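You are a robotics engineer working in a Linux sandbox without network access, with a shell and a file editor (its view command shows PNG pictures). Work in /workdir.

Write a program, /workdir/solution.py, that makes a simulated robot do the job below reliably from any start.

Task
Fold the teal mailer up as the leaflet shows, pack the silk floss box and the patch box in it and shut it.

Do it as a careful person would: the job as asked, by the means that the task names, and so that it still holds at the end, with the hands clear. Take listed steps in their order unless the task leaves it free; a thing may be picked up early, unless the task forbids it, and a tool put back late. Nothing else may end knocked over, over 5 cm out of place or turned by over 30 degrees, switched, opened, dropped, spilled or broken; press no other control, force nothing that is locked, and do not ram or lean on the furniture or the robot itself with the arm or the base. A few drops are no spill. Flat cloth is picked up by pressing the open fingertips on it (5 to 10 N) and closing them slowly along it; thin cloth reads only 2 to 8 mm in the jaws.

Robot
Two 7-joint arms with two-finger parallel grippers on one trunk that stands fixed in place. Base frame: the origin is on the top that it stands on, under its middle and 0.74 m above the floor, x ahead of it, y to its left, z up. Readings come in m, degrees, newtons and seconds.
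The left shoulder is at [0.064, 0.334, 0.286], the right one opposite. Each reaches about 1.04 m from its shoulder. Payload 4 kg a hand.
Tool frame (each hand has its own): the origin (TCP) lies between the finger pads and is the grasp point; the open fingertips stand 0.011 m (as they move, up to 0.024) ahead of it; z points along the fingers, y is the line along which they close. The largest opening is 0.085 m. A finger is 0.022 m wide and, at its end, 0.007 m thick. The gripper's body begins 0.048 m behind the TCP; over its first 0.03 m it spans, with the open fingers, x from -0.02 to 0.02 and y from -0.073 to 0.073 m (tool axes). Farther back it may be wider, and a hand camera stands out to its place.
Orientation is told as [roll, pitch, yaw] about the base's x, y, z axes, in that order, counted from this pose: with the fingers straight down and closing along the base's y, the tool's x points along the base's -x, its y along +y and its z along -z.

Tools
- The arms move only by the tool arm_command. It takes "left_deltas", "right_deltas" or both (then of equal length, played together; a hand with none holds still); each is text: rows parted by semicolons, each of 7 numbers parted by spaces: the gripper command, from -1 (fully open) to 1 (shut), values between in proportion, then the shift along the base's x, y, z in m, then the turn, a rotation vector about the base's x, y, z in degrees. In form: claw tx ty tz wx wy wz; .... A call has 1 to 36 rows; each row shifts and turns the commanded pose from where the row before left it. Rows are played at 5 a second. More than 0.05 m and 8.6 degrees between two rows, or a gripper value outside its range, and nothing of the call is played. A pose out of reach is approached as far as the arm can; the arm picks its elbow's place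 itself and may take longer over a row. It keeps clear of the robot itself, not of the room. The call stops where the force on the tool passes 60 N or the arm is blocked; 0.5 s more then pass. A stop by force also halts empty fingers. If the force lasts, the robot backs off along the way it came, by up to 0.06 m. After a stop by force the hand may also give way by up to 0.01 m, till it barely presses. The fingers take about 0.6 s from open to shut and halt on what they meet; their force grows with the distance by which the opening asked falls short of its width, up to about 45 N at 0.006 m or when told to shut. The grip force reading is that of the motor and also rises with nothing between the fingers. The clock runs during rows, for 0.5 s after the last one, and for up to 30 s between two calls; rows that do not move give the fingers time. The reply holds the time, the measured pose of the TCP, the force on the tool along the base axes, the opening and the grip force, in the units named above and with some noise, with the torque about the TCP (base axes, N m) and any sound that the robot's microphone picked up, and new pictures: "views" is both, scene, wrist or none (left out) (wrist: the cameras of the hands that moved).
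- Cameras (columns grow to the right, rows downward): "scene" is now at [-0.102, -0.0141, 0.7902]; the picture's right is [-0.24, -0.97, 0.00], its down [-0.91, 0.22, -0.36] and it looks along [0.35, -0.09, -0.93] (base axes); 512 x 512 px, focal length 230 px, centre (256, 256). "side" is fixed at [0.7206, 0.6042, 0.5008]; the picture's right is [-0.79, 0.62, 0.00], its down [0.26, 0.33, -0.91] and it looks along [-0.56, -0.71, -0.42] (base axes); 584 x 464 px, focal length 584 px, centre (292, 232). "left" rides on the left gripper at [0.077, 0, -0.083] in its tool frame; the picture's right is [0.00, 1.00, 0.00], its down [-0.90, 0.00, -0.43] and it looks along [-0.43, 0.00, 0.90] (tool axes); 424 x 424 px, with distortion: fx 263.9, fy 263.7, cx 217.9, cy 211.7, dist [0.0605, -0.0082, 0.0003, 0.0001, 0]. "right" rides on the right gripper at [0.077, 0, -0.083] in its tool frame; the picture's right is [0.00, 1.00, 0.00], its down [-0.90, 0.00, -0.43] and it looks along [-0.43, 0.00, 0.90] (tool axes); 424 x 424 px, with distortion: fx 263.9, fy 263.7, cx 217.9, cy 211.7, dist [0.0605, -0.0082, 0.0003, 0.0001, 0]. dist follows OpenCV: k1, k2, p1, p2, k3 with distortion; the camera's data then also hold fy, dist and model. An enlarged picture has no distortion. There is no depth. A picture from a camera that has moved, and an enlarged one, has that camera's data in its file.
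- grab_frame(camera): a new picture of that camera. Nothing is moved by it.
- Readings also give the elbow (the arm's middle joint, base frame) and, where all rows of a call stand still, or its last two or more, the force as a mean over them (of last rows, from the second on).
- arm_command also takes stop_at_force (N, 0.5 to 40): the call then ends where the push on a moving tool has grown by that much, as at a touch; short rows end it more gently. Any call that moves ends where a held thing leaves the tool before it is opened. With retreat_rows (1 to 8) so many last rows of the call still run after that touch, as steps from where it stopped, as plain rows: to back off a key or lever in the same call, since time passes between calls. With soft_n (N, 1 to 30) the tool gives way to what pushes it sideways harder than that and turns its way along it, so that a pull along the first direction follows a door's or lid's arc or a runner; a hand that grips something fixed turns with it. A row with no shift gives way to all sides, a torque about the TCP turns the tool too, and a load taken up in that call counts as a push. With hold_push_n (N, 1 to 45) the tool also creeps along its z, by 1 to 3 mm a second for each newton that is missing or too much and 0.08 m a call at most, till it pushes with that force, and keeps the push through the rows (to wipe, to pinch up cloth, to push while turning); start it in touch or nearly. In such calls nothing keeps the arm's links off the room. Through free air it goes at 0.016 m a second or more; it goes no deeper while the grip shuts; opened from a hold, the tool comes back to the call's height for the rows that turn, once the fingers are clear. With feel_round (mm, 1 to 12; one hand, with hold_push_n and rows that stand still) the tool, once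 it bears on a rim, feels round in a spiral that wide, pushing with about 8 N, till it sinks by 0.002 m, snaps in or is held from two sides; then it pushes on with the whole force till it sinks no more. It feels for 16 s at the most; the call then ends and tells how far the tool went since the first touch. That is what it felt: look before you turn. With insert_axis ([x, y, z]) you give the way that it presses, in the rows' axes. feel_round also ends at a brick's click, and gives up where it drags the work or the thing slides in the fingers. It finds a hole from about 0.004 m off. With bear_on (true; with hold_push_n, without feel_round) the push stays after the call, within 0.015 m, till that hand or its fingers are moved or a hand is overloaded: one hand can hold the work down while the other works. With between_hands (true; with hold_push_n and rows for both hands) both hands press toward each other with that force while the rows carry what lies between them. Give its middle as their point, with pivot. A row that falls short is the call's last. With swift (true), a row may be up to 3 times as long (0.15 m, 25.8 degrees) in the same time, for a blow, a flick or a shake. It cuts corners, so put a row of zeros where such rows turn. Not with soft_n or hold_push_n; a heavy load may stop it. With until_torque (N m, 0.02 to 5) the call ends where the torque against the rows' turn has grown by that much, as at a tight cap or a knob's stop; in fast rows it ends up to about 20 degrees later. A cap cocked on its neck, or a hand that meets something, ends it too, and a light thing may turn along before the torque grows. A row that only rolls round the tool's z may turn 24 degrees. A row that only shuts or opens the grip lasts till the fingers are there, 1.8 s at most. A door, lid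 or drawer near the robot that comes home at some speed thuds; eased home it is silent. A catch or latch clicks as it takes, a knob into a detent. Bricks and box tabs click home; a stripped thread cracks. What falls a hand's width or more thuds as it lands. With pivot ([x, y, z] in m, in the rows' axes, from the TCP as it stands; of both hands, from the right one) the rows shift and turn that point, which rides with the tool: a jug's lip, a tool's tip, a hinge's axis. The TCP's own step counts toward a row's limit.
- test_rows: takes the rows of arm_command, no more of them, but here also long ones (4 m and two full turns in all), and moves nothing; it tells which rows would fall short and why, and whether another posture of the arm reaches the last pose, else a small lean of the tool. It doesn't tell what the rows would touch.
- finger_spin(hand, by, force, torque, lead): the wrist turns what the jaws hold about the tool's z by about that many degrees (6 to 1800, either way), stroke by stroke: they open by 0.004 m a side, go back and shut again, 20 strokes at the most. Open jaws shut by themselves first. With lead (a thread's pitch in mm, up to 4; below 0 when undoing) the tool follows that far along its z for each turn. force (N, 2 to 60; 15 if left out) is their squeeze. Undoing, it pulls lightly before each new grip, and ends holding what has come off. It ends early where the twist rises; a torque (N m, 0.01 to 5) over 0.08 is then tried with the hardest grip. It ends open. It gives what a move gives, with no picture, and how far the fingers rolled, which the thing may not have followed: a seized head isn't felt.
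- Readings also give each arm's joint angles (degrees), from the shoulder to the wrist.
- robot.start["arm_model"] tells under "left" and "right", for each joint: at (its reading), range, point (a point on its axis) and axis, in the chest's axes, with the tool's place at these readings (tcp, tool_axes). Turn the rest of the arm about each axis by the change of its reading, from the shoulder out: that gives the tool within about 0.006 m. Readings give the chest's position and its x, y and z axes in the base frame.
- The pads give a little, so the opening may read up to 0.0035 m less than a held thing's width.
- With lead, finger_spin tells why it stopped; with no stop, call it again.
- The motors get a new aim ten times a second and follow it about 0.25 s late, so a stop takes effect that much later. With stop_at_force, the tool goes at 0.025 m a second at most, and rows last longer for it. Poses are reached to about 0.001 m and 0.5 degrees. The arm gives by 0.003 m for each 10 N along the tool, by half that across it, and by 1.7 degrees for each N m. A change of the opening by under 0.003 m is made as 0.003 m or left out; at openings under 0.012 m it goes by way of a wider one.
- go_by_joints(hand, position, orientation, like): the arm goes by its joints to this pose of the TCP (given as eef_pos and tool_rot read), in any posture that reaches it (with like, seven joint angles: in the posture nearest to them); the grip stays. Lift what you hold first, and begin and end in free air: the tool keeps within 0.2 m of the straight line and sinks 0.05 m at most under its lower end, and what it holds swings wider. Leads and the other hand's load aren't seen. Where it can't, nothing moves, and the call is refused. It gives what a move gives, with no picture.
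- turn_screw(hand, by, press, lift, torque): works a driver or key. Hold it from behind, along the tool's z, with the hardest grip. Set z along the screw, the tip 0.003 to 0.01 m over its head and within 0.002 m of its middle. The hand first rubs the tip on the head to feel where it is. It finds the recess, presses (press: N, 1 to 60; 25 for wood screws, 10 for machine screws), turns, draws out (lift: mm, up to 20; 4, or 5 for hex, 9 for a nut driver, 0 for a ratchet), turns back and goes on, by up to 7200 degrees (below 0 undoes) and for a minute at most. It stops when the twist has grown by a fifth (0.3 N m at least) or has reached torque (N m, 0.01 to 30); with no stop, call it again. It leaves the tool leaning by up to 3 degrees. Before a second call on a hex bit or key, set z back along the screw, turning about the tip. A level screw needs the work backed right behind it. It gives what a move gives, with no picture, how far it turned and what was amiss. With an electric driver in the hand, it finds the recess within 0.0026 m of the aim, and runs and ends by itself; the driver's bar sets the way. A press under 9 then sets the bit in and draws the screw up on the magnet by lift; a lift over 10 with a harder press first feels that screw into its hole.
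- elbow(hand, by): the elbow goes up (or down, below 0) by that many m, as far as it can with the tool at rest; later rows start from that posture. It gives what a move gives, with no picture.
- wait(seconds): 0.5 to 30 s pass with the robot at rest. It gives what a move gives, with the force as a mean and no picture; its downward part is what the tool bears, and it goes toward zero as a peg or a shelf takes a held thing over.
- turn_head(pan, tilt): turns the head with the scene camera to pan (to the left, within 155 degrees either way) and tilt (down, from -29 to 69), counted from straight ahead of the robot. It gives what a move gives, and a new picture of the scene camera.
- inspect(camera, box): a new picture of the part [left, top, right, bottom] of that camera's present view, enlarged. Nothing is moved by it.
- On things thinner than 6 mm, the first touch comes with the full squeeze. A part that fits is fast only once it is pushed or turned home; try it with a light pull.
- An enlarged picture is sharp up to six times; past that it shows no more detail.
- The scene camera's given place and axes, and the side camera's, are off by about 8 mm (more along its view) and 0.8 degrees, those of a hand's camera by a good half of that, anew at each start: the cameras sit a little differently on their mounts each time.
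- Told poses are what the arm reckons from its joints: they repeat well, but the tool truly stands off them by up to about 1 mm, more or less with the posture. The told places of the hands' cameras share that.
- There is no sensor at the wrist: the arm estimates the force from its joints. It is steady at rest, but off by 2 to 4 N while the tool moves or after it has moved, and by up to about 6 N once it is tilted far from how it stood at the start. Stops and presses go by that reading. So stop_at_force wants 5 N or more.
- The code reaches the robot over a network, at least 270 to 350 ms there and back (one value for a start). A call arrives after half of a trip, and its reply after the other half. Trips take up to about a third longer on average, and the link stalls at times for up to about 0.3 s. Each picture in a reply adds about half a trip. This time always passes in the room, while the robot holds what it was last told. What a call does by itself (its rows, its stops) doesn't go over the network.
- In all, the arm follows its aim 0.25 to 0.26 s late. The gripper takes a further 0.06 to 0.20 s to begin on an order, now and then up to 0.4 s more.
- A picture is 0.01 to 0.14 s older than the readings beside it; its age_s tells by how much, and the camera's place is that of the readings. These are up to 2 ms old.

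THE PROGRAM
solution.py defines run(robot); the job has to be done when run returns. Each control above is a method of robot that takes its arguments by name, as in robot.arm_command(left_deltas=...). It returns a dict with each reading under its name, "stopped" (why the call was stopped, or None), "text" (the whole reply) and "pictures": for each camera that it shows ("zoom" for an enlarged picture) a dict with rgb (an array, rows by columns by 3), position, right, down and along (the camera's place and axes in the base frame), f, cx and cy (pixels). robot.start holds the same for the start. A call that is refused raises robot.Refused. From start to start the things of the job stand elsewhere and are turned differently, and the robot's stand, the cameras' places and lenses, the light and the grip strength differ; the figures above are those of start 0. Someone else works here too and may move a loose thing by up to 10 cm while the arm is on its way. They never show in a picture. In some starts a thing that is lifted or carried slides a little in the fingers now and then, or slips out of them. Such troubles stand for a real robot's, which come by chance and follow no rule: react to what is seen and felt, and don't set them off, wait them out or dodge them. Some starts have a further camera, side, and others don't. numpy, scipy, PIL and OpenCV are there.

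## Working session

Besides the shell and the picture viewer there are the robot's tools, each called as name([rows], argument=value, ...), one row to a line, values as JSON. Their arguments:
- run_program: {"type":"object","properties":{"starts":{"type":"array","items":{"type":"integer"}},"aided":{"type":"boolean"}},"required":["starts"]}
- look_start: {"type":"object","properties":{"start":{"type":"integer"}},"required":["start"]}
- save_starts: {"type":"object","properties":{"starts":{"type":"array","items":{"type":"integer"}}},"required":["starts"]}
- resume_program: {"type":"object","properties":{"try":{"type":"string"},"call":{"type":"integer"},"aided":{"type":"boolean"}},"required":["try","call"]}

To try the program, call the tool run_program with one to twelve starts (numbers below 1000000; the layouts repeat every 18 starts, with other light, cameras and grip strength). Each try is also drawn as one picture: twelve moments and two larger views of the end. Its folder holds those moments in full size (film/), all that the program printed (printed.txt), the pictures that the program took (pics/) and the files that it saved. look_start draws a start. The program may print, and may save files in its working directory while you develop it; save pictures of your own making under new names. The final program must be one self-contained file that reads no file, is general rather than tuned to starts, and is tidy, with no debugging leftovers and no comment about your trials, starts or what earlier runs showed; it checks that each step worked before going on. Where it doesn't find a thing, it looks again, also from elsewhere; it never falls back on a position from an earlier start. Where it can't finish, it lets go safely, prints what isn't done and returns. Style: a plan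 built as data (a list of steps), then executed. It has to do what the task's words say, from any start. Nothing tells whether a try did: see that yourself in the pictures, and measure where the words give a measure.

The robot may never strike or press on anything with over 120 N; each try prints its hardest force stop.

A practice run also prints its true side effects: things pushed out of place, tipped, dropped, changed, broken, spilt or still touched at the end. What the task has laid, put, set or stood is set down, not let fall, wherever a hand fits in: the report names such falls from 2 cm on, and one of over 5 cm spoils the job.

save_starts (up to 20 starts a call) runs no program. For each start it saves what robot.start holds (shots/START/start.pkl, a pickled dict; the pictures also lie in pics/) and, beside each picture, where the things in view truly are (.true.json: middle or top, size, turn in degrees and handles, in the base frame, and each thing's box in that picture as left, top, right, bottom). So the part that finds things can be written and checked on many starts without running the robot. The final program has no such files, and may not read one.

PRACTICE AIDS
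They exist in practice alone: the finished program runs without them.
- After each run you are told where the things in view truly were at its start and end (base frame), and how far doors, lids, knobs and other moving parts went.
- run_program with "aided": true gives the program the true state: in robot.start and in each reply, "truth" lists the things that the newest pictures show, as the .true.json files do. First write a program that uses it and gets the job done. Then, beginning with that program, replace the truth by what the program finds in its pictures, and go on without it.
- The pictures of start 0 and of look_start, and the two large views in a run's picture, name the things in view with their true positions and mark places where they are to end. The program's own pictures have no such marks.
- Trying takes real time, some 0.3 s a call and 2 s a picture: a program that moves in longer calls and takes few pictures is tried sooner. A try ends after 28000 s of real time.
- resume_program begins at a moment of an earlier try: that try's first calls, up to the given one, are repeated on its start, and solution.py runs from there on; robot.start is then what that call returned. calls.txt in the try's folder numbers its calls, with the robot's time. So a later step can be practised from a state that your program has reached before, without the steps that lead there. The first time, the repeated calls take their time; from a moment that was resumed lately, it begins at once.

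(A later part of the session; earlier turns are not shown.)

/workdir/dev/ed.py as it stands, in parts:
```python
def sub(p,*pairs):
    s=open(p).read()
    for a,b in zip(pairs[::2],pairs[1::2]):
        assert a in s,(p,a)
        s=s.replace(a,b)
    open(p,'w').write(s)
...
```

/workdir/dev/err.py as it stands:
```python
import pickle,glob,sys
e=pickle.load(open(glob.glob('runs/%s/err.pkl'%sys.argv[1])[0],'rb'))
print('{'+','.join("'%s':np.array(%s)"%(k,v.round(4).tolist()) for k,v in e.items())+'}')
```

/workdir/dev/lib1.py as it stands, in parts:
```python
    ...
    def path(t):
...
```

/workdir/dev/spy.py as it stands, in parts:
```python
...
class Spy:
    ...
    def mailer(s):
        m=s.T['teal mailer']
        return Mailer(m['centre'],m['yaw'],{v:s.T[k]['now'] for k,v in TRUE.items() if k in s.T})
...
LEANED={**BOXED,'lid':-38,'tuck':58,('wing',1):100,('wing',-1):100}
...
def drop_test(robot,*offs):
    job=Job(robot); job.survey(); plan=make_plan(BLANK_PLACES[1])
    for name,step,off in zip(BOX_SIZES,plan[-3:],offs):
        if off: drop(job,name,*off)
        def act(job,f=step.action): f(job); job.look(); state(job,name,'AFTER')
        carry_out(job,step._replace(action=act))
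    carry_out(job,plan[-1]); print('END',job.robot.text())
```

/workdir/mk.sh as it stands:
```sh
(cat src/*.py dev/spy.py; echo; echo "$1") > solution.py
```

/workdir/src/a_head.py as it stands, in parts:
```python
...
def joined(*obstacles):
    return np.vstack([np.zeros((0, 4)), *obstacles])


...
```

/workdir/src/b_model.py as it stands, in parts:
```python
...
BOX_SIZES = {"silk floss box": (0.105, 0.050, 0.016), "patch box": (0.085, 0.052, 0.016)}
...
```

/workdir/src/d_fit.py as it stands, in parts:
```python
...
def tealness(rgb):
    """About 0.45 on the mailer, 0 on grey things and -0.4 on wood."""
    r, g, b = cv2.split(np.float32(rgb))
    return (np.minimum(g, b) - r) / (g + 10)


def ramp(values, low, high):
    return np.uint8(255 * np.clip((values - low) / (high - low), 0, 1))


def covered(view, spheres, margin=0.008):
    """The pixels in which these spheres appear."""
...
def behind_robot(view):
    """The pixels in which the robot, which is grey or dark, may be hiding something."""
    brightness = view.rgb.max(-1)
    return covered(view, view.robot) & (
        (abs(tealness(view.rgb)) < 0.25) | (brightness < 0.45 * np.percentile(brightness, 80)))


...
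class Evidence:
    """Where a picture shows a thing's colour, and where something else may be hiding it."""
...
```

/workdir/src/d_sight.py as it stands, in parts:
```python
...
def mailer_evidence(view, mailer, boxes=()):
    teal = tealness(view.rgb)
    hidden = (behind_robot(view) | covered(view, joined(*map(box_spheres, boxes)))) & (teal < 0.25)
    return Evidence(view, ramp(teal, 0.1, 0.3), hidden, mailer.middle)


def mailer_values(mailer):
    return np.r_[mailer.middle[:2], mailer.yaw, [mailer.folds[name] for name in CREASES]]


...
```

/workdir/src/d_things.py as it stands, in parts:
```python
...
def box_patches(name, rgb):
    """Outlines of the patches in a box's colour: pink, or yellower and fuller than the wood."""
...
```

```bash
cd /workdir && cat src/e_push.py src/e_skill.py src/e_wall.py
```

```text
# ---------------------------------------------------------------- sliding the flat blank

BALANCE = np.array([0.0, 0.055, 0.0])       # where the flat blank's weight acts
GYRATION = 0.125                            # mean lever of its friction on the table
FREE_STRIP = (-0.07, 0.36)                  # depths of the table that the blank may cover
DRAG_YIELD = 0.7                            # how much of a pressed fingertip's way it follows
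# Places on the right half of the rim where a fingertip can push: x, y, the inward direction
# and how far from it the push may point without slipping.
PUSH_PLACES = (
    (0.03, -0.1035, 90, 18), (0.06, -0.1035, 90, 18), (0.085, -0.1015, 90, 15),
    (0.1227, -0.068, 180, 18), (0.1227, -0.0487, 135, 45), (0.16, -0.0434, 90, 18),
    (0.183, -0.0424, 90, 18), (0.2007, -0.024, 180, 15), (0.2007, 0.024, 180, 15),
    (0.183, 0.0424, 270, 18), (0.16, 0.0434, 270, 18), (0.1227, 0.0487, 225, 45),
    (0.1227, 0.068, 180, 15), (0.1193, 0.158, 180, 12), (0.10, 0.178, 251, 18),
    (0.067, 0.215, 180, 18), (0.03, 0.2455, 270, 18), (0.0, 0.2455, 270, 18))
Push = namedtuple("Push", "point inward direction length shift spin")


def blank_pushes():
    """Every push, with the shift of the balance point and the spin that follow from it."""
    pushes = []
    for (x, y, inward, spread), s in itertools.product(PUSH_PLACES, SIDES):
        point, mirror = np.array([s * x, y, 0.0]), [s, 1, 1]
        for slant in np.linspace(-spread, spread, 3 if spread < 30 else 7):
            force = heading(inward + slant) * mirror
            rate = cross(point - BALANCE, force)[2] / GYRATION ** 2
            velocity = force + rate * cross(UP, point - BALANCE)
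            for length in (0.015, 0.03, 0.05, 0.08, 0.12, 0.17):
                spin = np.degrees(rate * length / norm(velocity))
                if length < 0.09 or abs(spin) > 170 * length:
                    shift = turn(spin / 2 * UP) @ force * length / norm(velocity)
                    pushes.append(Push(point, heading(inward) * mirror, unit(velocity), length,
                                       shift * np.sinc(spin / 360), spin))
    for azimuth, length in itertools.product(range(0, 360, 15), (0.01, 0.02, 0.035, 0.055, 0.08)):
        way = heading(azimuth)
        pushes.append(Push(BALANCE, None, way, length / DRAG_YIELD, length * way, 0.0))
    return pushes


def after_push(mailer, push, share=1.0):
    yaw = mailer.yaw + share * push.spin
    shift = (turn((share - 1) * push.spin / 2 * UP) @ push.shift * share
             * np.sinc(share * push.spin / 360) / np.sinc(push.spin / 360))
    return mailer.moved(mailer.at(*(BALANCE + shift)) - turn(yaw * UP) @ BALANCE, yaw)


def distance_left(places, yaws, goal):
    """How far poses of the blank (balance point as a complex number, yaw) are from a goal."""
    return np.hypot(abs(places - complex(*goal.at(*BALANCE)[:2])), 0.0035 * wrap(yaws - goal.yaw))


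def ranked_pushes(mailer, goal, furniture):
    """The pushes, best first, each judged together with the best one that could follow it."""
    pushes = blank_pushes()
    shifts = np.array([complex(*push.shift[:2]) for push in pushes])
    spins = np.array([push.spin for push in pushes])
    points = np.array([complex(*(push.point - BALANCE)[:2]) for push in pushes])
    rim = (np.vstack([panel.outline for panel in PANELS.values()]) - BALANCE) @ [1, 1j, 0]

    feet, ys = furniture[furniture[:, 2] < 0.01], np.arange(-1, 1, 0.02)
    limits = [(feet[abs(feet[:, 1] - y) < 0.04, 0] - 0.045).min(initial=FREE_STRIP[1]) for y in ys]

    def outside(places, yaws):
        spots = places[:, None] + np.exp(1j * np.radians(yaws))[:, None] * rim
        return (np.maximum(FREE_STRIP[0] - spots.real.min(1), 0)
                + np.maximum((spots.real - np.interp(spots.imag, ys, limits)).max(1), 0))

    place, facing = complex(*mailer.at(*BALANCE)[:2]), complex(*mailer.x[:2])
    places, yaws = place + shifts * facing, mailer.yaw + spins
    facings = np.exp(1j * np.radians(yaws))[:, None]
    behind_post = ((places[:, None] + facings * points).real < 0.11) & (spins != 0)
    second = (distance_left(places[:, None] + facings * shifts, yaws[:, None] + spins, goal)
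              + behind_post).min(1)
    first = distance_left(places, yaws, goal)
    cost = (np.minimum(first, 0.5 * first + 0.5 * second + 0.006) + 0.15 * abs(spins) * 0.0035
            + 2 * np.maximum(outside(places, yaws),
                             0.5 * outside((place + places) / 2, mailer.yaw + spins / 2)))
    return [pushes[i] for i in np.argsort(cost)
            if pushes[i].inward is None or mailer.at(*pushes[i].point)[0] > 0.09][:200]


def leans_to_try(amounts=(18, 32)):
    return [LEVEL] + [amount * heading(azimuth) for amount in amounts
                      for azimuth in (0, 45, -45, 90, -90, 135, -135)]


def pushing_path(mailer, push, facing, lean):
    """A shut hand comes down beside the rim, then goes along with the blank that it pushes."""
    path = []
    for share in np.linspace(0, 1, int(push.length / 0.03) + 2):
        now = after_push(mailer, push, share)
        inward = now.axes @ push.inward
        R = attitude(facing * inward, lean)
        corners = tip_corners(R)
        drop = corners[:, 2].min()
        lead = (corners[corners[:, 2] < drop + 0.0025] @ inward).max()
        path.append(tip_at(now.at(*push.point) - lead * inward - drop * UP, R))
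    beside = shifted(path[0], -0.022 * mailer.axes @ push.inward)
    return [shifted(beside, 0.04 * UP), beside] + path


def dragging_path(mailer, push, facing, lean):
    """A shut hand presses on the blank, ahead of the post, and draws it along."""
    way = mailer.axes @ push.direction * push.length
    spots = [mailer.at(x, y, CARD) - 0.2 * way
             for x in (-0.075, -0.04, 0, 0.04, 0.075) for y in np.arange(-0.06, 0.16, 0.03)]
    spot = min(spots, key=lambda p: norm(p + way / 2 - [0.18, 0, 0]))
    down = standing(spot, attitude(facing * Y + 0.5 * X, lean))
    return [shifted(down, by) for by in (0.04 * UP, 0.004 * UP, -0.004 * UP, way - 0.004 * UP)]


def push_once(job, goal):
    rig, mailer, things = job.rig, job.mailer, job.things()
    busy = sorted(HANDS, key=lambda side: norm(rig.arms[side].pose.p - mailer.middle))
    for push in ranked_pushes(mailer, goal, rig.furniture):
        make_path = dragging_path if push.inward is None else pushing_path
        for lean, side, facing in itertools.product(leans_to_try(), busy, SIDES):
            path = make_path(mailer, push, facing, lean)
            rolls = [rig.arms[side].roll(pose) for pose in path]
            if np.ptp(rolls) < 120 and rig.fits(side, path, things, room=0.012, alone=True):
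                rig.make_room(side, path, things)
                rig.go(side, path[0], things)
                job.confirm_mailer()
                rig.move(side, path[1:], 0.012)
                job.mailer = after_push(mailer, push)
                rig.withdraw(side, 0.05 * UP - 0.004 * job.mailer.axes @ push.direction)
                print('PUSH',side,push.inward is None,*push.point[:2],*push.direction[:2].round(3),round(push.length,3),*lean[:2].round(),*mailer.middle[:2],mailer.yaw,*job.mailer.middle[:2].round(3),round(job.mailer.yaw)) #DBG
                return
    raise Failure("no hand can push the blank")


# ---------------------------------------------------------------- holding and folding flaps

TABLE_DEPTH = 0.27      # the table reaches at least this far ahead
Flap = namedtuple("Flap", "crease outward length")      # crease: a point on it, on the table


def swept(rig, side, path, count=7):
    """What an arm passes through on a path, as obstacles."""
    picks = np.unique(np.linspace(0, len(path) - 1, count).round().astype(int))
    return joined(*(rig.arms[side].spheres(path[i]) for i in picks))


def can_follow(rig, side, path, *things):
    rolls = [rig.arms[side].roll(pose) for pose in path]
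    return abs(np.diff(rolls)).max() < 120 and rig.fits(side, path, *things, room=0.003, alone=True)


def end_ahead(mailer):
    return np.sign(mailer.x[0])


def rim_spots(mailer, s):
    return [mailer.at(s * RIM_X, y, RIM_Z) for y in (0, -0.015)]


def far_end_spots(mailer, s, distances):
    """Spots so far beyond the mailer's middle, or on the other side wall once that stands."""
    if mailer.folds["outer", -s] > 80:
        return rim_spots(mailer, -s)
    return [mailer.at(-s * x, y, CARD) for x in distances for y in (0, -0.015)]


def find_hold(rig, side, spots, mailer, things):
    """A pose in which this hand can press one of the spots down, or None.

    It keeps off the slots in the floor, as a fingertip would stick in them."""
    slots = np.array([mailer.at(s * SLOT_X, y, CARD) for s in SIDES for y in (-0.006, 0.006)])
    spots = [spot for spot in spots if norm(slots - spot).min() > 0.0205 and spot[0] < TABLE_DEPTH]
    arm, obstacles = rig.arms[side], joined(POST, rig.furniture, things)
    best = (-np.inf, None)
    for amount in (0, 10, 18, 26, 35):
        if best[0] > 0.016 - amount * 3e-4:
            break
        azimuths = np.linspace(0, 360, 1 + int(amount * 0.7), endpoint=False)
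        for azimuth, spot, camera in itertools.product(azimuths, spots, (90, -90, 0, 180)):
            pose = poking(spot, attitude(heading(mailer.yaw + camera), amount * heading(azimuth)))
            if arm.slack(pose) > 4:
                room = min(arm.room(pose, obstacles), 0.016)
                if room > 0.002:
                    best = max(best, (room - amount * 3e-4, pose), key=lambda entry: entry[0])
    return best[1]


def pair_up(rig, options, states, *spared):
    """Of the options (path, spots), the first in which one hand can follow the path while the
    other one holds a spot down: (hand, path, hold), or None.

    The holding hand keeps off the mailer in all its states, the working one off what is spared."""
    panels = joined(*(state.spheres() for state in states))
    for path, spots in options:
        for side in sorted(HANDS, key=lambda side: -rig.arms[side].sign * (path[0].p - spots[0])[1]):
            if can_follow(rig, side, path, *spared):
                things = joined(panels[panels[:, 2] > spots[0][2] + 0.002], swept(rig, side, path))
                hold = find_hold(rig, OTHER[side], spots, states[0], things)
                if hold:
                    return side, path, hold
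    return None


def hold_down(job, side, hold):
    job.rig.go(side, shifted(hold, 0.03 * UP), job.things())
    job.confirm_mailer()
    job.rig.press(side, hold)


@contextmanager
def holding(job, options, states, *spared):
    """One hand holds the mailer down while the other works; gives that hand and its path."""
    rig = job.rig
    found = pair_up(rig, options, states, *spared)
    if not found:
        raise NoRoom("the hands cannot both reach the mailer")
    side, path, hold = found
    print('hold',OTHER[side],job.mailer.axes.T@(tip_of(hold)-job.mailer.middle),hold.R[:,2].round(2),hold.R[:,0].round(1),'work',job.mailer.axes.T@(tip_of(path[0])-job.mailer.middle),path[0].R[:,2].round(2)) #DBG
    hold_down(job, OTHER[side], hold)
    rig.travel(side, path[0], job.things())
    yield side, path[1:]
    rig.travel(side, rig.arms[side].watching, job.things())
    rig.withdraw(OTHER[side], 0.04 * UP)


def flap_pose(flap, across, up, lean, aside):
    """The shut hand with the lower edge of its side that faces the crease at (across, up)."""
    R = turn(cross(UP, flap.outward) * lean) @ attitude(flap.outward, aside)
    low = PAD_THICKNESS * sin(norm(aside))
    return tip_at(flap.crease + across * flap.outward + (up + low) * UP, R, x=-PAD_WIDTH / 2)


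def asides(flap):
    """Leans along the crease, which may bring a flap within reach."""
    along = cross(UP, flap.outward)
    return [amount * along * (1 if along[0] > 0 else -1) for amount in (0, 12, 24, -12, 34)]


FLICK_PRELOAD = 0.008       # how far the hand is sent into a flap's edge
FLICK_DEPTH = 0.0025        # and into the table


def flick_path(flap, aside, angle=60):
    """The fingertips bear on the edge of a flat flap and take it up by friction."""
    path = [flap_pose(flap, flap.length + 0.012, up, 0, aside) for up in (0.03, -FLICK_DEPTH)]
    for t in np.linspace(0, angle, int(angle / 5) + 1):
        path.append(flap_pose(flap, (flap.length - FLICK_PRELOAD) * cos(t),
                              (flap.length - 0.55 * FLICK_PRELOAD) * sin(t) - FLICK_DEPTH * cos(t),
                              min(t, 15), aside))
    return path + [shifted(path[-1], 0.025 * (cos(angle) * flap.outward + sin(angle) * UP))]


def flick_options(mailer, flap, spots):
    return ((flick_path(flap, aside), spots) for aside in asides(flap)), [mailer]


def flick(job, name, flap, spots):
    """Raise a flat flap so far that it stays off the table when it springs back."""
    rig = job.rig
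    with holding(job, *flick_options(job.mailer, flap, spots)) as (side, path):
        rig.move(side, path[:2] + path[1:-1], 0.008)
        dbg(job,'peak',side) #DBG
        rig.withdraw(side, path[-1].p - path[-2].p)
        job.expect({name: 24})


def bearing_pose(flap, edge, angle, depth, lean, aside):
    """The shut hand behind a panel that stands at an angle, its tip so far in from the edge.

    `edge` is (across, up) of that edge on the panel's outer face, from the flap's crease."""
    slope = max(angle, 90 - lean)
    across, up = (edge - depth * np.array([cos(slope), sin(slope)])
                  + PAD_WIDTH * max(0, -sin(angle + lean)) * np.array([sin(angle), -cos(angle)]))
    return flap_pose(flap, across, max(up, 0.0005 + PAD_WIDTH * sin(lean)), lean, aside)


def from_outside(flap, path):
    return [shifted(path[0], 0.02 * flap.outward + up * UP) for up in (0.04, 0)] + path


def sweep_path(flap, start, aside, lean, end=170):
    """Push a raised flap up and over."""
    return from_outside(flap, [
        bearing_pose(flap, np.array([flap.length * cos(t) + CARD / 2 * sin(t),
                                     flap.length * sin(t) + CARD / 2 * (1 - cos(t))]),
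                     t, 0.013, lean, aside)
        for t in np.linspace(start, end, int((end - start) / 8) + 2)])


def crease_wall(job, name, options, states):
    """Bend a wall far over and keep it there till it will stand upright by itself."""
    rig = job.rig
    with holding(job, options, states) as (side, path):
        rig.move(side, path[:-6], 0.015)
        rig.move(side, path[-6:], 0.008)
        dbg(job,'peak',side) #DBG
        rig.wait(20)
        rig.move(side, path[-2:max(1, len(path) - 14):-1], 0.02)
        rig.withdraw(side, path[0].p - path[1].p + 0.05 * UP)
        job.expect({name: 88, **{(name + " ear", s): -22 for s in SIDES}})


# ---------------------------------------------------------------- the back wall

BLANK_PLACES = [Mailer([x, -s * 0.14, 0], s * slant - 90)
                for x, slant in ((0.149, 53), (0.141, 55), (0.157, 50)) for s in SIDES]


def tuck_flap(mailer):
    """The flat tuck flap, and the spots at which the lid can be held down beside it."""
    return (Flap(mailer.at(0, LID_Y + LID), mailer.y, TUCK),
            [mailer.at(0, y, CARD) for y in (0.15, 0.12, 0.17)])


def lift_tuck(job):
    flick(job, "tuck", *tuck_flap(job.mailer))


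def back_flap(mailer):
    far = end_ahead(mailer)
    return (Flap(mailer.at(0, HALF_WIDTH), mailer.y, WALL),
            [mailer.at(far * x, y, CARD)
             for x, y in ((0.12, -0.03), (0.17, -0.025), (0.13, 0), (0.175, 0))])


def lid_swing_path(mailer, flap, aside):
    """Swing lid and back wall up by the tuck flap; the tip slides outward, or the lid buckles."""
    path = []
    for t in (0, 5, 10, *range(15, 126, 10)):
        give = min(t, 13)
        folds = {"back": mailer.folds["back"] * (1 - t / 125) + t, "lid": mailer.folds["lid"] + give,
                 "tuck": max(mailer.folds["tuck"], 20) + 0.7 * give}
        edge = mailer.folded(folds).on("tuck", 0, TUCK_END, -CARD / 2) - flap.crease
        path.append(bearing_pose(flap, np.array([edge @ mailer.y, edge[2]]), sum(folds.values()),
                                 np.interp(t, (0, 10, 125), (0.012, 0.028, 0.014)), 25, aside))
    return from_outside(flap, path)


def back_wall_states(mailer):
    return [mailer.folded({"back": angle}) for angle in (20, 90, 105, 120, 135, 150)]


def lid_swing_options(mailer):
    flap, spots = back_flap(mailer)
    return (((lid_swing_path(mailer, flap, aside), spots) for aside in asides(flap)),
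            back_wall_states(mailer))


def swing_lid_up(job):
    with holding(job, *lid_swing_options(job.mailer)) as (side, path):
        job.rig.move(side, path, 0.025)
        dbg(job,'peak',side) #DBG
        job.rig.move(side, path[-2:7:-1], 0.04)
        job.rig.withdraw(side, 0.02 * job.mailer.y + 0.04 * UP)
        job.expect({"back": 61})


def back_sweep_options(mailer, start):
    flap, spots = back_flap(mailer)
    return (((sweep_path(flap, start, aside, 35), spots) for aside in asides(flap)),
            back_wall_states(mailer))


def crease_back_wall(job):
    crease_wall(job, "back", *back_sweep_options(job.mailer, job.mailer.folds["back"] - 5))


def back_wall_has_room(job, blank):
    """Whether the lid can swing up where this blank lies, and both hands can do their parts."""
    rig = job.rig
    fixed = joined(POST, rig.furniture, *(arm.base for arm in rig.arms.values()))
    swing = joined(*(blank.folded({"back": angle}).spheres() for angle in range(10, 151, 10)))
    return (clearance(swing, fixed) > 0.004
            and max(outline[:, 0].max() for outline in blank.outlines().values()) < 0.38
            and all(pair_up(rig, *options) for options in (
                flick_options(blank, *tuck_flap(blank)), lid_swing_options(blank),
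                back_sweep_options(blank, 55))))
```

```bash
cd /workdir && cat src/f_carry.py src/g_front.py src/h_side.py src/i_lid.py src/k_shut.py; cat dev/ov.py dev/ld.py
```

```text
# ---------------------------------------------------------------- drawing the mailer by its lid

def work_places(*places):
    """For each end of the mailer, the places (x, y, slant) with that end ahead, best first."""
    return {s: [Mailer([x, s * y, 0], 90 - s * slant) for x, y, slant in places] for s in SIDES}


SIDE_PLACES = work_places((0.19, -0.03, 30), (0.18, -0.08, 6), (0.18, -0.06, 18))
LID_PLACES = work_places((0.19, 0.06, 30), (0.18, 0.06, 22), (0.2, 0.06, 34))


def pinch_pose(mailer, name, x, y, facing, gap, slant=0):
    """The hand astride a panel, from its free edge, with the fingertips at its point (x, y)."""
    R = mailer.placings[name][0]
    normal, inward = facing * R[:, 2], -turn(slant * R[:, 2]) @ R @ PANELS[name].outward
    return tip_at(mailer.on(name, x, y), np.c_[cross(normal, inward), normal, inward], gap)


def mailer_room(job, mailer):
    """How well the mailer keeps off the robot and the furniture."""
    rig = job.rig
    reach = max(outline[:, 0].max() for outline in mailer.outlines().values())
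    fixed = joined(POST, rig.furniture, *(arm.base for arm in rig.arms.values()))
    return min(clearance(mailer.spheres(), fixed), 0.385 - reach)


def mailer_route(job, goal, straighter):
    """Places on the way to a goal, for the mailer to pass the post as widely as it can."""
    mailer, spin = job.mailer, wrap(goal.yaw - job.mailer.yaw)
    way = goal.middle - mailer.middle
    shares = np.linspace(0, 1, int(max(abs(spin) / 8, norm(way) / 0.02)) + 3)
    routes = [[mailer.moved(mailer.middle + k ** delay * way + bulge * sin(180 * k) * X,
                            mailer.yaw + k * spin)
               .folded({"back": np.interp(k, (0, 1), (mailer.folds["back"], 93)),
                        "tuck": mailer.folds["tuck"] - (1 - k) * straighter}) for k in shares]
              for delay in (1, 2, 4) for bulge in (0, 0.02, -0.02)]
    return max(routes, key=lambda route: min(0.015, *(mailer_room(job, m) for m in route[1:-1])))


def draw_to(job, goal):
    """Take the standing lid by its tuck flap and slide the mailer to a place."""
    rig, routes = job.rig, [mailer_route(job, goal, straighter) for straighter in (0, 15)]
    busy = sorted(HANDS, key=lambda side: norm(rig.arms[side].pose.p - job.mailer.middle))
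    for slant, route, side, facing in itertools.product((0, 12, -12, 24, -24), routes, busy, SIDES):
        grip = partial(pinch_pose, name="tuck", x=0, y=TUCK_END - 0.025, facing=facing, slant=slant)
        path = [grip(mailer, gap=0) for mailer in route]
        before, after = (grip(mailer, gap=0.06) for mailer in (route[0], route[-1]))
        above = backed_off(before, 0.05)
        if can_follow(rig, side, [above] + path):
            print('draw',side,slant,round(min(mailer_room(job,m) for m in route),3)) #DBG
            rig.make_room(side, path, job.things())
            rig.go(side, above, job.things())
            job.confirm_mailer()
            rig.move(side, [before, path[0], path[0], path[0]])
            rig.move(side, [shifted(pose, 0.005 * UP) for pose in path] + path[-1:], 0.015)
            rig.withdraw(side, after.p - path[-1].p, after.gap)
            rig.withdraw(side, -0.05 * after.R[:, 2])
            job.mailer = route[-1]
            return
    raise NoRoom("no hand can draw the mailer to its place")


def bring_to(job, place, slack):
    """Draw the mailer to a place by its lid, or push it toward there while the lid lies flat."""
    for allowed in (slack, 0.016, 0.016):
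        if not job.mailer.is_at(place, allowed):
            (draw_to if job.mailer.folds["back"] > 40 else push_once)(job, place)
            job.look()


def right_back_wall(job):
    draw_to(job, job.mailer)


def right_front_wall(job):
    """Pinching the front wall in an upright hand stands it up straight."""
    rig, mailer = job.rig, job.mailer
    leaning = mailer.on("front", 0, -HALF_WIDTH - 0.04)
    for side, facing in itertools.product(HANDS, SIDES):
        R = attitude(facing * mailer.x, 4 * mailer.y)
        around = tip_at(flat(leaning) + 0.022 * UP, R, 0.045)
        shut = tip_at(mailer.at(0, -HALF_WIDTH, 0.02), R)
        above = shifted(around, 0.06 * UP)
        if rig.fits(side, [above, around, shut], alone=True):
            rig.go(side, above, job.things())
            job.confirm_mailer()
            rig.move(side, [around])
            rig.move(side, [shut] * 4)
            rig.withdraw(side, LEVEL, 0.035)
            rig.withdraw(side, 0.06 * UP)
            job.expect({"front": 88})
            return
    raise NoRoom("no hand can reach the front wall")


# ---------------------------------------------------------------- the front wall and the ears

def front_flap(mailer, x):
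    return Flap(mailer.at(x, -HALF_WIDTH), -mailer.y, 0.056)


def lift_front_wall(job):
    mailer, s = job.mailer, end_ahead(job.mailer)
    flick(job, "front", front_flap(mailer, s * 0.062),
          [mailer.at(s * along, y, CARD) for along, y in (
              (0.055, 0), (0.055, 0.015), (0.07, 0.028), (0.1, 0), (0.1, 0.015))])


def crease_front_wall(job):
    mailer = job.mailer
    crease_wall(job, "front",
                ((sweep_path(flap, mailer.folds["front"], aside, 30),
                  [mailer.at(s * x, y, CARD) for y in (0.02, 0.028)])
                 for x in (0.085, 0.105, 0.135, 0.16) for s in SIDES
                 for flap in [front_flap(mailer, s * 0.035)] for aside in asides(flap)[:3]),
                [mailer.folded({"front": angle}) for angle in (60, 90, 120, 150)])


def finger_points(R, gap=0.0, fingers=SIDES):
    """Points along the edges of the fingers, from the point between their tips."""
    backs = np.arange(0, 0.05, 0.004)
    thick = np.interp(backs, (0, 0.017, 0.03, 0.05), (PAD_THICKNESS, 0.007, 0.014, 0.031))
    return np.array([R @ [i * PAD_WIDTH / 2, j * (gap / 2 + out), -back] for i in SIDES
                     for j in fingers for back, out in [(0, 0), *zip(backs, thick)]])


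def ear_path(mailer, name, first, last):
    """The shut fingertips push an ear round, till it nearly lies against its wall.

    On the way the hand's attitude goes from `first` to `last`."""
    wall_side, s = 1 if name[0] == "back ear" else -1, name[1]
    path = []
    for t in np.linspace(mailer.folds[name], 170, 15):
        R = turn(turn_between(first, last) * np.clip(t / 110, 0, 1)) @ first
        fingers = finger_points(R) + 0.014 * R[:, 2]
        now = mailer.folded({name: t})
        _, upward, inward = now.placings[name][0].T
        lead = (fingers[fingers @ upward * wall_side < 0.013] @ inward).max()
        touch = now.on(name, s * (EAR_X + 0.03), wall_side * (HALF_WIDTH + 0.03), -CARD / 2)
        path.append(tip_at(touch - lead * inward + 0.014 * R[:, 2], R))
    behind = shifted(path[0], 0.008 * wall_side * mailer.y)
    return [shifted(behind, 0.03 * s * mailer.x + 0.05 * UP),
            shifted(behind, 0.03 * s * mailer.x), behind] + path


def fold_ear(job, name):
    mailer, s = job.mailer, name[1]
    spots = far_end_spots(mailer, s, (0.11, 0.125))

    def toward(slant):
        return s * cos(slant) * mailer.x - sin(slant) * mailer.y

    if name[0] == "front ear":
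        turns = [[attitude(toward(camera), amount * toward(60))] * 2
                 for amount in (0, 12) for camera in (0, 90)]
    else:
        turns = [(attitude(toward(10), 45 * toward(slant)), attitude(toward(80), 22 * toward(70)))
                 for slant in (30, 42, 54)]
    options = ((ear_path(mailer, name, first, last), spots) for first, last in turns)
    with holding(job, options, [mailer]) as (side, path):
        job.rig.move(side, path[:10], 0.015)
        job.rig.move(side, path[10:], 0.008)
        dbg(job,'peak',side) #DBG
        job.rig.move(side, path[-2:8:-1], 0.015)
        job.rig.withdraw(side, 0.01 * s * mailer.x + 0.06 * UP)
        wall = PANELS[name].parent
        job.expect({name: 86, wall: min(mailer.folds[wall], 75)})


# ---------------------------------------------------------------- the side walls

LID_PARTS = ("lid", "tuck", ("wing", 1), ("wing", -1))


def side_folds(s, outer, top, inner):
    return {("outer", s): outer, ("top", s): top, ("inner", s): inner}


def lift_inner_wall(job, s):
    mailer, y = job.mailer, -0.022
    flick(job, ("inner", s),
          Flap(mailer.at(s * (INNER_X - TOP / 2), y), s * mailer.x, INNER + TOP / 2),
          [mailer.at(s * x, y, CARD) for x in (0.12, 0.11, 0.10)])


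def holding_far_end(job, s, paths, distances):
    mailer, spots = job.mailer, far_end_spots(job.mailer, s, distances)
    return holding(job, ((path, spots) for path in paths),
                   [mailer, mailer.folded(side_folds(s, 90, 50, 40))], mailer.spheres(LID_PARTS))


def strip_path(mailer, s, y, aside):
    """The shut fingertips raise the side wall, take it again lower down and wipe over its top.

    Under load they only ever slide toward the free edge; the other way they would stick."""
    flap = Flap(mailer.at(s * HALF_LENGTH, y), s * mailer.x, WALL)
    path = []
    for outer, give, depth in ((0, 0, 0.013), (4, 12, 0.022), (25, 14, 0.019), (45, 14, 0.015),
                               (62, 14, 0.012), (76, 14, 0.009), (55, 8, 0.011), (28, 0, 0.012)):
        folds = side_folds(s, outer, mailer.folds["top", s] + give / 2, mailer.folds["inner", s] + give)
        edge = mailer.folded(folds).on(("inner", s), s * (INNER_X + INNER), y, -CARD / 2)
        path.append(bearing_pose(flap, np.array([(edge - flap.crease) @ flap.outward, edge[2]]),
                                 sum(folds.values()), depth, 30, aside))
    return from_outside(flap, path) + [
        flap_pose(flap, x - HALF_LENGTH, z, lean, aside) for x, z, lean in (
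            (0.170, 0.042, 30), (0.138, 0.042, 30), (0.120, 0.057, 25), (0.100, 0.066, 10),
            (0.083, 0.069, 0), (0.074, 0.067, 0), (0.067, 0.062, 0), (0.063, 0.055, 0))]


def crease_strip(job, s):
    """Crease the strip on top of a side wall; else the inner wall's crease would take all the bend."""
    rig, mailer = job.rig, job.mailer
    paths = (strip_path(mailer, s, y, -aside * mailer.y)
             for aside in (10, 18, 26) for y in (-0.01, -0.02))
    with holding_far_end(job, s, paths, (0.055, 0.045)) as (side, path):
        rig.move(side, path[:-4], 0.012)
        rig.move(side, path[-4:], 0.005)
        rig.wait(15)
        dbg(job,'held',side) #DBG
        rig.move(side, [path[-4], shifted(path[-6], 0.02 * s * mailer.x)], 0.012)
        job.expect(side_folds(s, 50, 55, 28))


def astride(mailer, s, aside, x, z, gap, lean=0):
    """The hand astride a side wall, with the tip of its outer finger at (x, z)."""
    R = turn(cross(UP, s * mailer.x) * lean) @ attitude(-mailer.y, -aside * mailer.y)
    return standing(mailer.at(s * (x - gap / 2 * cos(lean)), 0, z), R, gap)


def roll_path(mailer, s, aside):
    """The inner finger wipes the inner wall over and down while the outer one backs the wall."""
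    return [astride(mailer, s, aside, *place) for place in (
        (0.185, 0.10, 0.045, 20), (0.18, 0.045, 0.045, 20), (0.125, 0.047, 0.045, 20),
        (0.088, 0.045, 0.045, 20), (0.087, 0.03, 0.037, 10), (0.087, 0.005, 0.032),
        (0.086, 0.007, 0.016), (RIM_X, 0.008, 0))]


def roll_side_wall(job, s):
    """Roll the inner wall over the ears and push its tab into the floor."""
    rig, mailer = job.rig, job.mailer
    paths = (roll_path(mailer, s, aside) for aside in (16, 22, 12))
    with holding_far_end(job, s, paths, (0.11, 0.125)) as (side, path):
        rig.move(side, path[:2], 0.012)
        rig.move(side, path[2:] + path[-1:] * 2, 0.005)
        dbg(job,'squeezed',side) #DBG
        squeezed = rig.measured(side)
        rig.move(side, [squeezed._replace(gap=0.0125)] * 5)
        rig.withdraw(side, LEVEL, 0.03)
        rig.withdraw(side, 0.07 * UP)
        on_top = standing(flat(tip_of(squeezed)) - 0.0015 * s * mailer.x + RIM_Z * UP, squeezed.R)
        rig.move(side, [shifted(on_top, 0.015 * UP)] * 3)
        rig.move(side, [shifted(on_top, -0.008 * UP)] * 2, 0.004)
        dbg(job,'pressed',side) #DBG
        rig.withdraw(side, 0.04 * UP)
        job.expect({(name, s): 90 for name in ("outer", "top", "inner", "front ear", "back ear")})


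# ---------------------------------------------------------------- wings, tuck flap and lid

def wing_path(mailer, s, first, last):
    """The shut fingertips push a wing round till it lies against the lid, which gives a little."""
    path = []
    sweep = [(t, 9 * cos(t) - 6 * (t > 150)) for t in np.linspace(mailer.folds["wing", s], 172, 15)]
    for t, lid in sweep + [(174, -17)]:
        R = turn(turn_between(first, last) * np.clip(t / 110, 0, 1)) @ first
        now = mailer.folded({("wing", s): t, "lid": lid + mailer.folds["lid"]})
        inward, fingers = now.placings["wing", s][0][:, 2], finger_points(R)
        lead = (fingers[fingers @ R[:, 2] > -0.022] @ inward).max()
        path.append(tip_at(now.on(("wing", s), s * 0.107, 0.152, -CARD / 2) - lead * inward, R))
    behind = shifted(path[0], 0.022 * mailer.y)
    return [shifted(behind, 0.06 * UP), behind] + path


def fold_wing(job, s):
    rig, mailer = job.rig, job.mailer

    def toward(slant):
        return s * cos(slant) * mailer.x - sin(slant) * mailer.y

    options = ((wing_path(mailer, s, attitude(toward(0), lean * toward(20)),
                          attitude(toward(90), 38 * toward(slant))), rim_spots(mailer, -s))
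               for lean in (8, 18) for slant in (80, 65))
    with holding(job, options, [mailer]) as (side, path):
        rig.move(side, path[:12], 0.012)
        rig.move(side, path[12:], 0.006)
        rig.wait(4)
        dbg(job,'held',side) #DBG
        rig.move(side, path[-2:7:-1], 0.012)
        rig.withdraw(side, 0.015 * s * mailer.x + 0.06 * UP)
        job.expect({("wing", s): 95})


def lid_states(mailer, lid, tuck, count=9):
    """The mailer on its way to these folds of lid and tuck flap."""
    return [mailer.folded({"lid": a, "tuck": b}) for a, b in
            np.linspace((mailer.folds["lid"], mailer.folds["tuck"]), (lid, tuck), count)]


def crease_tuck(job):
    """Crease the tuck flap, and with it lean the lid back so that a hand fits into the mailer."""
    rig, mailer = job.rig, job.mailer
    states = lid_states(mailer, -76, 115)
    rest = mailer.folded({"lid": -38, "tuck": 58})

    def path_for(facing, slant):
        grip = partial(pinch_pose, name="tuck", x=0, y=TUCK_END - 0.022, facing=facing, slant=slant)
        around = grip(mailer, gap=0.05)
        return [backed_off(around, 0.05), around] + [grip(state, gap=0) for state in states + [rest]]

    options = ((path_for(facing, slant), rim_spots(mailer, end_ahead(mailer)))
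               for slant in (0, 12, -12) for facing in SIDES)
    with holding(job, options, states) as (side, path):
        rig.move(side, path[:2] + path[1:2] * 2)
        rig.move(side, path[2:-1], 0.008)
        dbg(job,'peak',side) #DBG
        rig.wait(5)
        rig.move(side, path[-1:], 0.008)
        rig.withdraw(side, LEVEL, 0.04)
        rig.withdraw(side, -0.05 * path[-1].R[:, 2])
        job.mailer = rest


# ---------------------------------------------------------------- shutting the lid

STRADDLE = 0.037        # opening of a hand that has one finger on the lid and one on the tuck flap


def tucking_path(mailer, camera):
    """The front finger steers the tuck flap behind the front wall; the other one bears on the lid."""
    stages = [(mailer.folds["lid"], mailer.folds["tuck"])]
    stages += [stage for stage in ((-15, 78), (15, 92), (40, 109), (50, 116), (66, 115))
               if stage[0] > stages[0][0] + 5 or stage[0] > 45]
    path = []
    for lid, tuck in np.vstack([np.linspace(a, b, 5) for a, b in zip(stages, stages[1:])]):
        now = mailer.folded({"lid": lid, "tuck": tuck})
        R = attitude(camera, -max(0, lid + tuck / 2 - 90) * mailer.y)
        inward, ahead = now.placings["tuck"][0][:, 2], -np.sign(R[:, 1] @ mailer.y)
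        touch = now.on("tuck", 0, TUCK_END - 0.021, -CARD / 2)
        path.append(tip_at(touch - abs(R[:, 1] @ inward) * PAD_THICKNESS / 2 * inward, R, STRADDLE,
                           y=ahead * (STRADDLE + PAD_THICKNESS) / 2))
    behind = shifted(path[0], -0.02 * mailer.placings["tuck"][0][:, 2])
    return [shifted(behind, 0.05 * UP), behind] + path + [shifted(path[-1], -0.014 * mailer.y)]


def shut_lid(job):
    """The holding hand leans out of the lid's way and leaves once the tuck flap is in."""
    rig, mailer = job.rig, job.mailer
    far = end_ahead(mailer) * mailer.x
    holder = "left" if far[1] > 0 else "right"
    side, spot = OTHER[holder], mailer.at(0, -0.012, RIM_Z) + (RIM_X + 0.0015) * far
    hold = max((poking(spot, attitude(facing * mailer.y, 42 * far)) for facing in SIDES),
               key=rig.arms[holder].slack)
    path = max((tucking_path(mailer, facing * far) for facing in SIDES),
               key=lambda path: min(map(rig.arms[side].slack, path)))
    if not (rig.fits(holder, [hold], room=-0.01, alone=True) and can_follow(rig, side, path)):
        raise NoRoom("the hands cannot both reach the mailer")
    hold_down(job, holder, hold)
    rig.travel(side, path[0], job.things())
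    rig.move(side, path[1:], 0.008)
    dbg(job,'tucked',side) #DBG
    job.expect({"lid": 90, "tuck": 90})
    rig.withdraw(holder, 0.012 * UP)
    rig.withdraw(holder, 0.03 * UP + 0.03 * far)
    on_lid = max(tip_of(path[-1], y=s * STRADDLE / 2)[2] for s in SIDES)
    rig.move(side, [shifted(path[-1], (RIM_Z - 0.006 - on_lid) * UP)], 0.004)
    rig.wait(10)
    rig.withdraw(side, 0.06 * UP)


from ld import *
ims=[]
for k in sys.argv[2:]:
    d=load(glob.glob('runs/%s/d%03d*.pkl'%(sys.argv[1],int(k)))[0]); bx=[Box(*b) for b in d.get('boxes',[])]
    for v,o in zip(d['views'],overlay(d['views'],d['guess'],bx)): ims+=[(255*(v.rgb/255.)**0.75).astype(np.uint8),o]
sheet(ims,4 if len(ims)%6 else 6,300)
import sys,glob,pickle; sys.path.insert(0,'.'); sys.path.insert(0,'dev')
import solution as S, builtins
from solution import *
print=S.print=builtins.print
def load(f):
    d=pickle.load(open(f,'rb')); d['views']=[View(*v)._replace(rgb=cv2.imdecode(v[1],1)) for v in d['views']]
    d['views']=[v._replace(robot=v.robot[~((v.robot[:,2]>0.5)&(v.robot[:,1]==0))]) for v in d['views']]
    T=d['T']; m=T['teal mailer']; g=d['guess'][2] if 'guess' in d else {}
    d['true']=Mailer(m['centre'],m['yaw'],{**g,**{v:T[k]['now'] for k,v in TRUE.items() if k in T and d['seen'][k]<4}}); d['tilt']=m['tilt']
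    if 'guess' in d: d['guess']=Mailer(*d['guess'])
    return d
def sheet(ims,cols,S=None,name='v/a.png'):
    ims=[cv2.resize(im,(S,int(S*im.shape[0]/im.shape[1])),interpolation=cv2.INTER_AREA) if S else im for im in ims]
    while len(ims)%cols: ims.append(ims[0]*0)
    cv2.imwrite(name,np.vstack([np.hstack(ims[i:i+cols]) for i in range(0,len(ims),cols)])[...,::-1])
def overlay(views,m,boxes=()):
    ims=[]
    for v,dr in zip(views,draw_mailer(views,m)):
        e=mailer_evidence(v,m,boxes); im=np.dstack([dr,e.seen,e.seen]); im[e.hidden>0]//=2; im[e.hidden>0,2]+=90; ims.append(im)
    return ims
def fixed(f):
    d=load(f); err=pickle.load(open(f.rsplit('/',1)[0]+'/err.pkl','rb'))
    if d.get('errors') is None: d['views']=[corrected(v,err[v.camera]) for v in d['views']]
    return d
```

```bash
cd /workdir && python3 dev/ov.py 090_start22 5 11; cat runs/090_start22/log.txt | cut -c1-200 | tail -30
```

```text
   box 1 s 1 (array([ 0.177, -0.409,  0.008]), (array([0.4, 3.2, 0. ]), np.float64(-3.4), 0))
   fits patch box []
   box 2 p 1 None
   box 3 p 3 (array([0.18 , 0.484, 0.008]), (array([-0.3,  6. ,  0. ]), np.float64(18.3), 0))
   box 4 s 1 (array([ 0.178, -0.413,  0.008]), (array([ 1.4, -0.9,  0. ]), np.float64(0.7), 0))
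   borne 0.83
LOST 5
PLACE 6 [0.1945 0.0568] 60 None
   borne 0.833
LOST 7
PLACE 8 [0.1945 0.0568] 60 None
   borne 0.83
LOST 9
PLACE 10 [0.1945 0.0568] 60 None
   borne 0.832
LOST 11
PLACE 12 [0.1945 0.0568] 60 None
DROP silk floss box true [ 8. 11. 11.] 0 tilt 180 seen [-420. -213.    8.] 15 tilt 0 False
```

View /workdir/v/a.png

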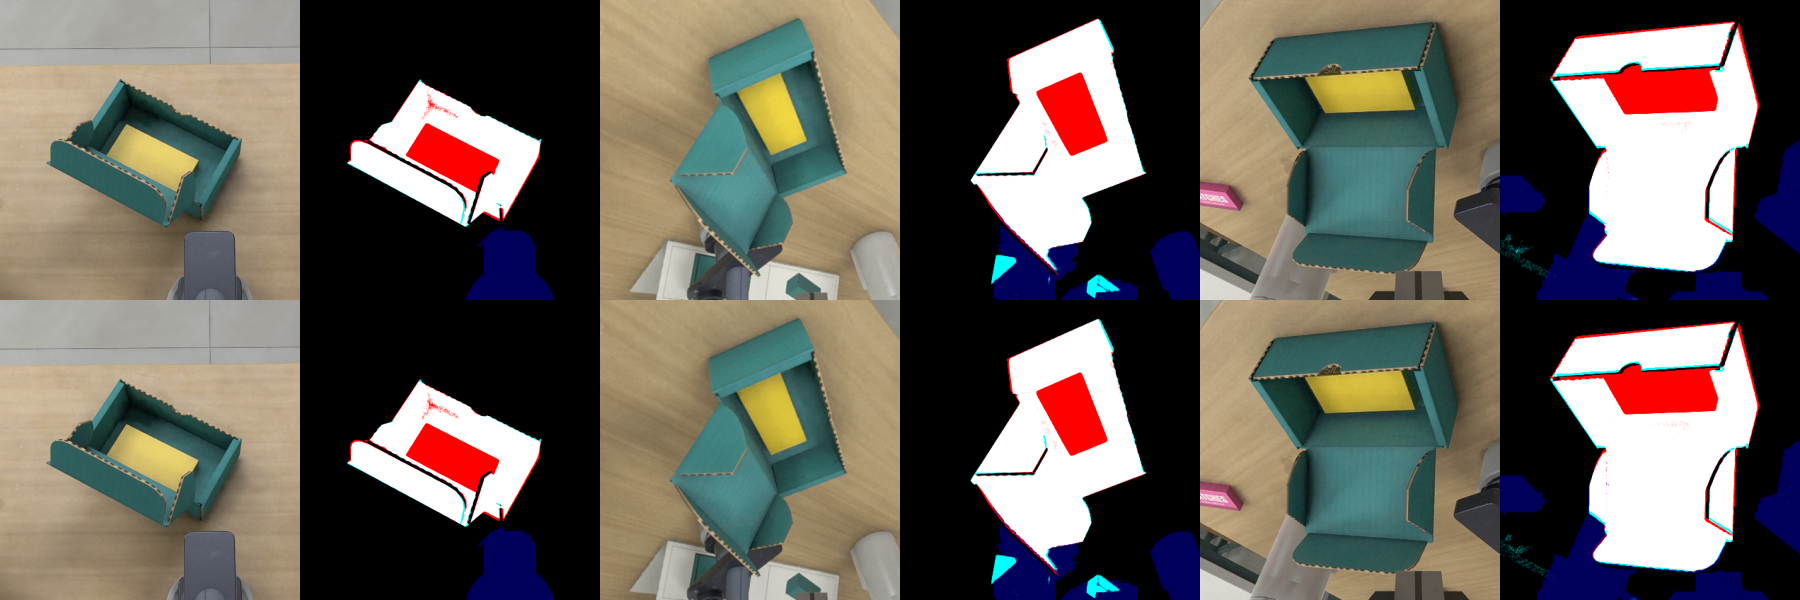

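```bash
cd /workdir && cat dev/ed.py && python3 - <<'E'
import sys; sys.path.insert(0,'dev')
from ed import *
sub('src/d_sight.py','''    teal = tealness(view.rgb)
    hidden = (behind_robot(view) | covered(view, joined(*map(box_spheres, boxes)))) & (teal < 0.25)
    return Evidence(view, ramp(teal, 0.1, 0.3), hidden, mailer.middle)
''','''    teal = tealness(view.rgb)
    by_boxes = np.uint8(covered(view, joined(*map(box_spheres, boxes))))
    for name in BOX_SIZES if boxes else ():
        for patch in box_patches(name, view.rgb):
            cv2.polylines(cv2.fillConvexPoly(by_boxes, patch, 1), [patch], True, 1, 5)
    return Evidence(view, ramp(teal, 0.1, 0.3), (behind_robot(view) | by_boxes) & (teal < 0.25),
                    mailer.middle)
''')
E
cat > dt.sh <<'E'
# sh dt.sh RUN S "offs"
sh mk.sh "RANGE[:]=-3,None,$2,LEANED,$(python3 dev/err.py $1)
def run(robot): drop_test(robot,$3)"
E
sh dt.sh 088_start22 -1 "((0.0,-0.03,0.19),),((0.02,-0.035,0.17),15*UP)"; python3 dev/ov.py 090_start22 5
```

```text
def sub(p,*pairs):
    s=open(p).read()
    for a,b in zip(pairs[::2],pairs[1::2]):
        assert a in s,(p,a)
        s=s.replace(a,b)
    open(p,'w').write(s)
def between(p,a,b,new):
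    s=open(p).read(); i=s.index(a); j=s.index(b,i) if b else len(s)
    open(p,'w').write(s[:i]+new+s[j:])
```

resume_program(try="runs/088_start22", call=546, aided=true)

```text
start 22: the program crashed; ended at 1591 s after 116 calls; force stops 0; side effects: none; picture: runs/091_start22/film.png
truly, at the start (base frame, m): teal mailer middle [0.166, -0.089, 0.002], turned 97.0 degrees; silk floss box middle [0.177, -0.412, 0.008], turned -105.0 degrees; teal mailer inside top [0.162, -0.09, 0.003], turned 97.0 degrees; patch box middle [0.168, 0.343, 0.008], turned -126.0 degrees; teal mailer front wall middle [0.241, -0.08, 0.002], turned to 0.0 degrees (shut 90.0, open 0.0); teal mailer right front ear middle [0.227, 0.02, 0.002], turned to -0.0 degrees (shut 90.0, open 0.0); teal mailer left front ear middle [0.253, -0.179, 0.002], turned to -0.0 degrees (shut 90.0, open 0.0); teal mailer right outer wall middle [0.152, 0.022, 0.002], turned to -0.0 degrees (shut 90.0, open 0.0); teal mailer right wall top middle [0.148, 0.054, 0.002], turned to -0.0 degrees (shut 90.0, open 0.0); teal mailer right inner wall middle [0.144, 0.084, 0.002], turned to -0.0 degrees (shut 90.0, open 0.0); teal mailer left outer wall middle [0.18, -0.2, 0.002], turned to -0.0 degrees (shut 90.0, open 0.0); teal mailer left wall top middle [0.184, -0.232, 0.002], turned to -0.0 degrees (shut 90.0, open 0.0); teal mailer back wall middle [0.091, -0.099, 0.002], turned to -0.0 degrees (shut 90.0, open 0.0); teal mailer right back ear middle [0.08, 0.001, 0.002], turned to 0.0 degrees (shut 90.0, open 0.0); teal mailer left inner wall middle [0.188, -0.263, 0.002], turned to -0.0 degrees (shut 90.0, open 0.0); teal mailer left back ear middle [0.105, -0.198, 0.002],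 turned to 0.0 degrees (shut 90.0, open 0.0)
truly, at the end (base frame, m): teal mailer middle [0.197, 0.064, 0.002], turned 60.0 degrees; silk floss box middle [0.206, 0.086, 0.039], turned -95.0 degrees; teal mailer inside top [0.194, 0.066, 0.003], turned 60.0 degrees; patch box middle [0.18, 0.478, 0.008], turned -127.0 degrees; teal mailer right lid wing middle [0.178, 0.155, 0.107], turned to 95.9 degrees (shut 90.0, open 0.0); teal mailer tuck flap middle [0.112, 0.112, 0.152], turned to 60.7 degrees (shut 90.0, open 0.0); teal mailer right wall top middle [0.237, 0.133, 0.058], turned to 95.0 degrees (shut 90.0, open 0.0); teal mailer lid middle [0.13, 0.102, 0.094], turned to -39.7 degrees (shut 90.0, open 0.0); teal mailer right outer wall middle [0.239, 0.136, 0.03], turned to 89.5 degrees (shut 90.0, open 0.0); teal mailer right inner wall middle [0.235, 0.13, 0.03], turned to 84.3 degrees (shut 90.0, open 0.0); teal mailer left lid wing middle [0.109, 0.035, 0.107], turned to 101.0 degrees (shut 90.0, open 0.0); teal mailer back wall middle [0.156, 0.087, 0.03], turned to 89.5 degrees (shut 90.0, open 0.0); teal mailer front wall middle [0.239, 0.04, 0.03], turned to 89.9 degrees (shut 90.0, open 0.0); teal mailer left wall top middle [0.158, -0.006, 0.058], turned to 94.6 degrees (shut 90.0, open 0.0); teal mailer left front ear middle [0.181, -0.019, 0.029], turned to 89.4 degrees (shut 90.0, open 0.0); teal mailer left outer wall middle [0.156, -0.009, 0.03], turned to 89.5 degrees (shut 90.0, open 0.0)
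truly, parts that move: teal mailer front wall turns from 90 (shut) to 0 (open) degrees: 0 at the start, 0 to 89.9 on the way, 89.9 at the end; teal mailer right front ear turns from 90 (shut) to 0 (open) degrees: -0 at the start, -0 to -0 on the way, -0 at the end; teal mailer left front ear turns from 90 (shut) to 0 (open) degrees: -0 at the start, -0 to 89.4 on the way, 89.4 at the end; teal mailer right outer wall turns from 90 (shut) to 0 (open) degrees: -0 at the start, -0 to 89.5 on the way, 89.5 at the end; teal mailer right wall top turns from 90 (shut) to 0 (open) degrees: -0 at the start, -0 to 95.4 on the way, 95 at the end; teal mailer right inner wall turns from 90 (shut) to 0 (open) degrees: -0 at the start, -0 to 84.5 on the way, 84.3 at the end; teal mailer left outer wall turns from 90 (shut) to 0 (open) degrees: -0 at the start, -0 to 89.5 on the way, 89.5 at the end; teal mailer left wall top turns from 90 (shut) to 0 (open) degrees: -0 at the start, -0 to 94.7 on the way, 94.6 at the end
Traceback (most recent call last):
  File "solution.py", line 2404, in run
    def run(robot): drop_test(robot,((0.0,-0.03,0.19),),((0.02,-0.035,0.17),15*UP))
                    ~~~~~~~~~^^^^^^^^^^^^^^^^^^^^^^^^^^^^^^^^^^^^^^^^^^^^^^^^^^^^^^
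  File "solution.py", line 2400, in drop_test
    carry_out(job,step._replace(action=act))
    ~~~~~~~~~^^^^^^^^^^^^^^^^^^^^^^^^^^^^^^^
  File "solution.py", line 2263, in carry_out
    raise Failure(f"it did not work in {step.tries} tries")
<run_path>.Failure: it did not work in 6 tries
```

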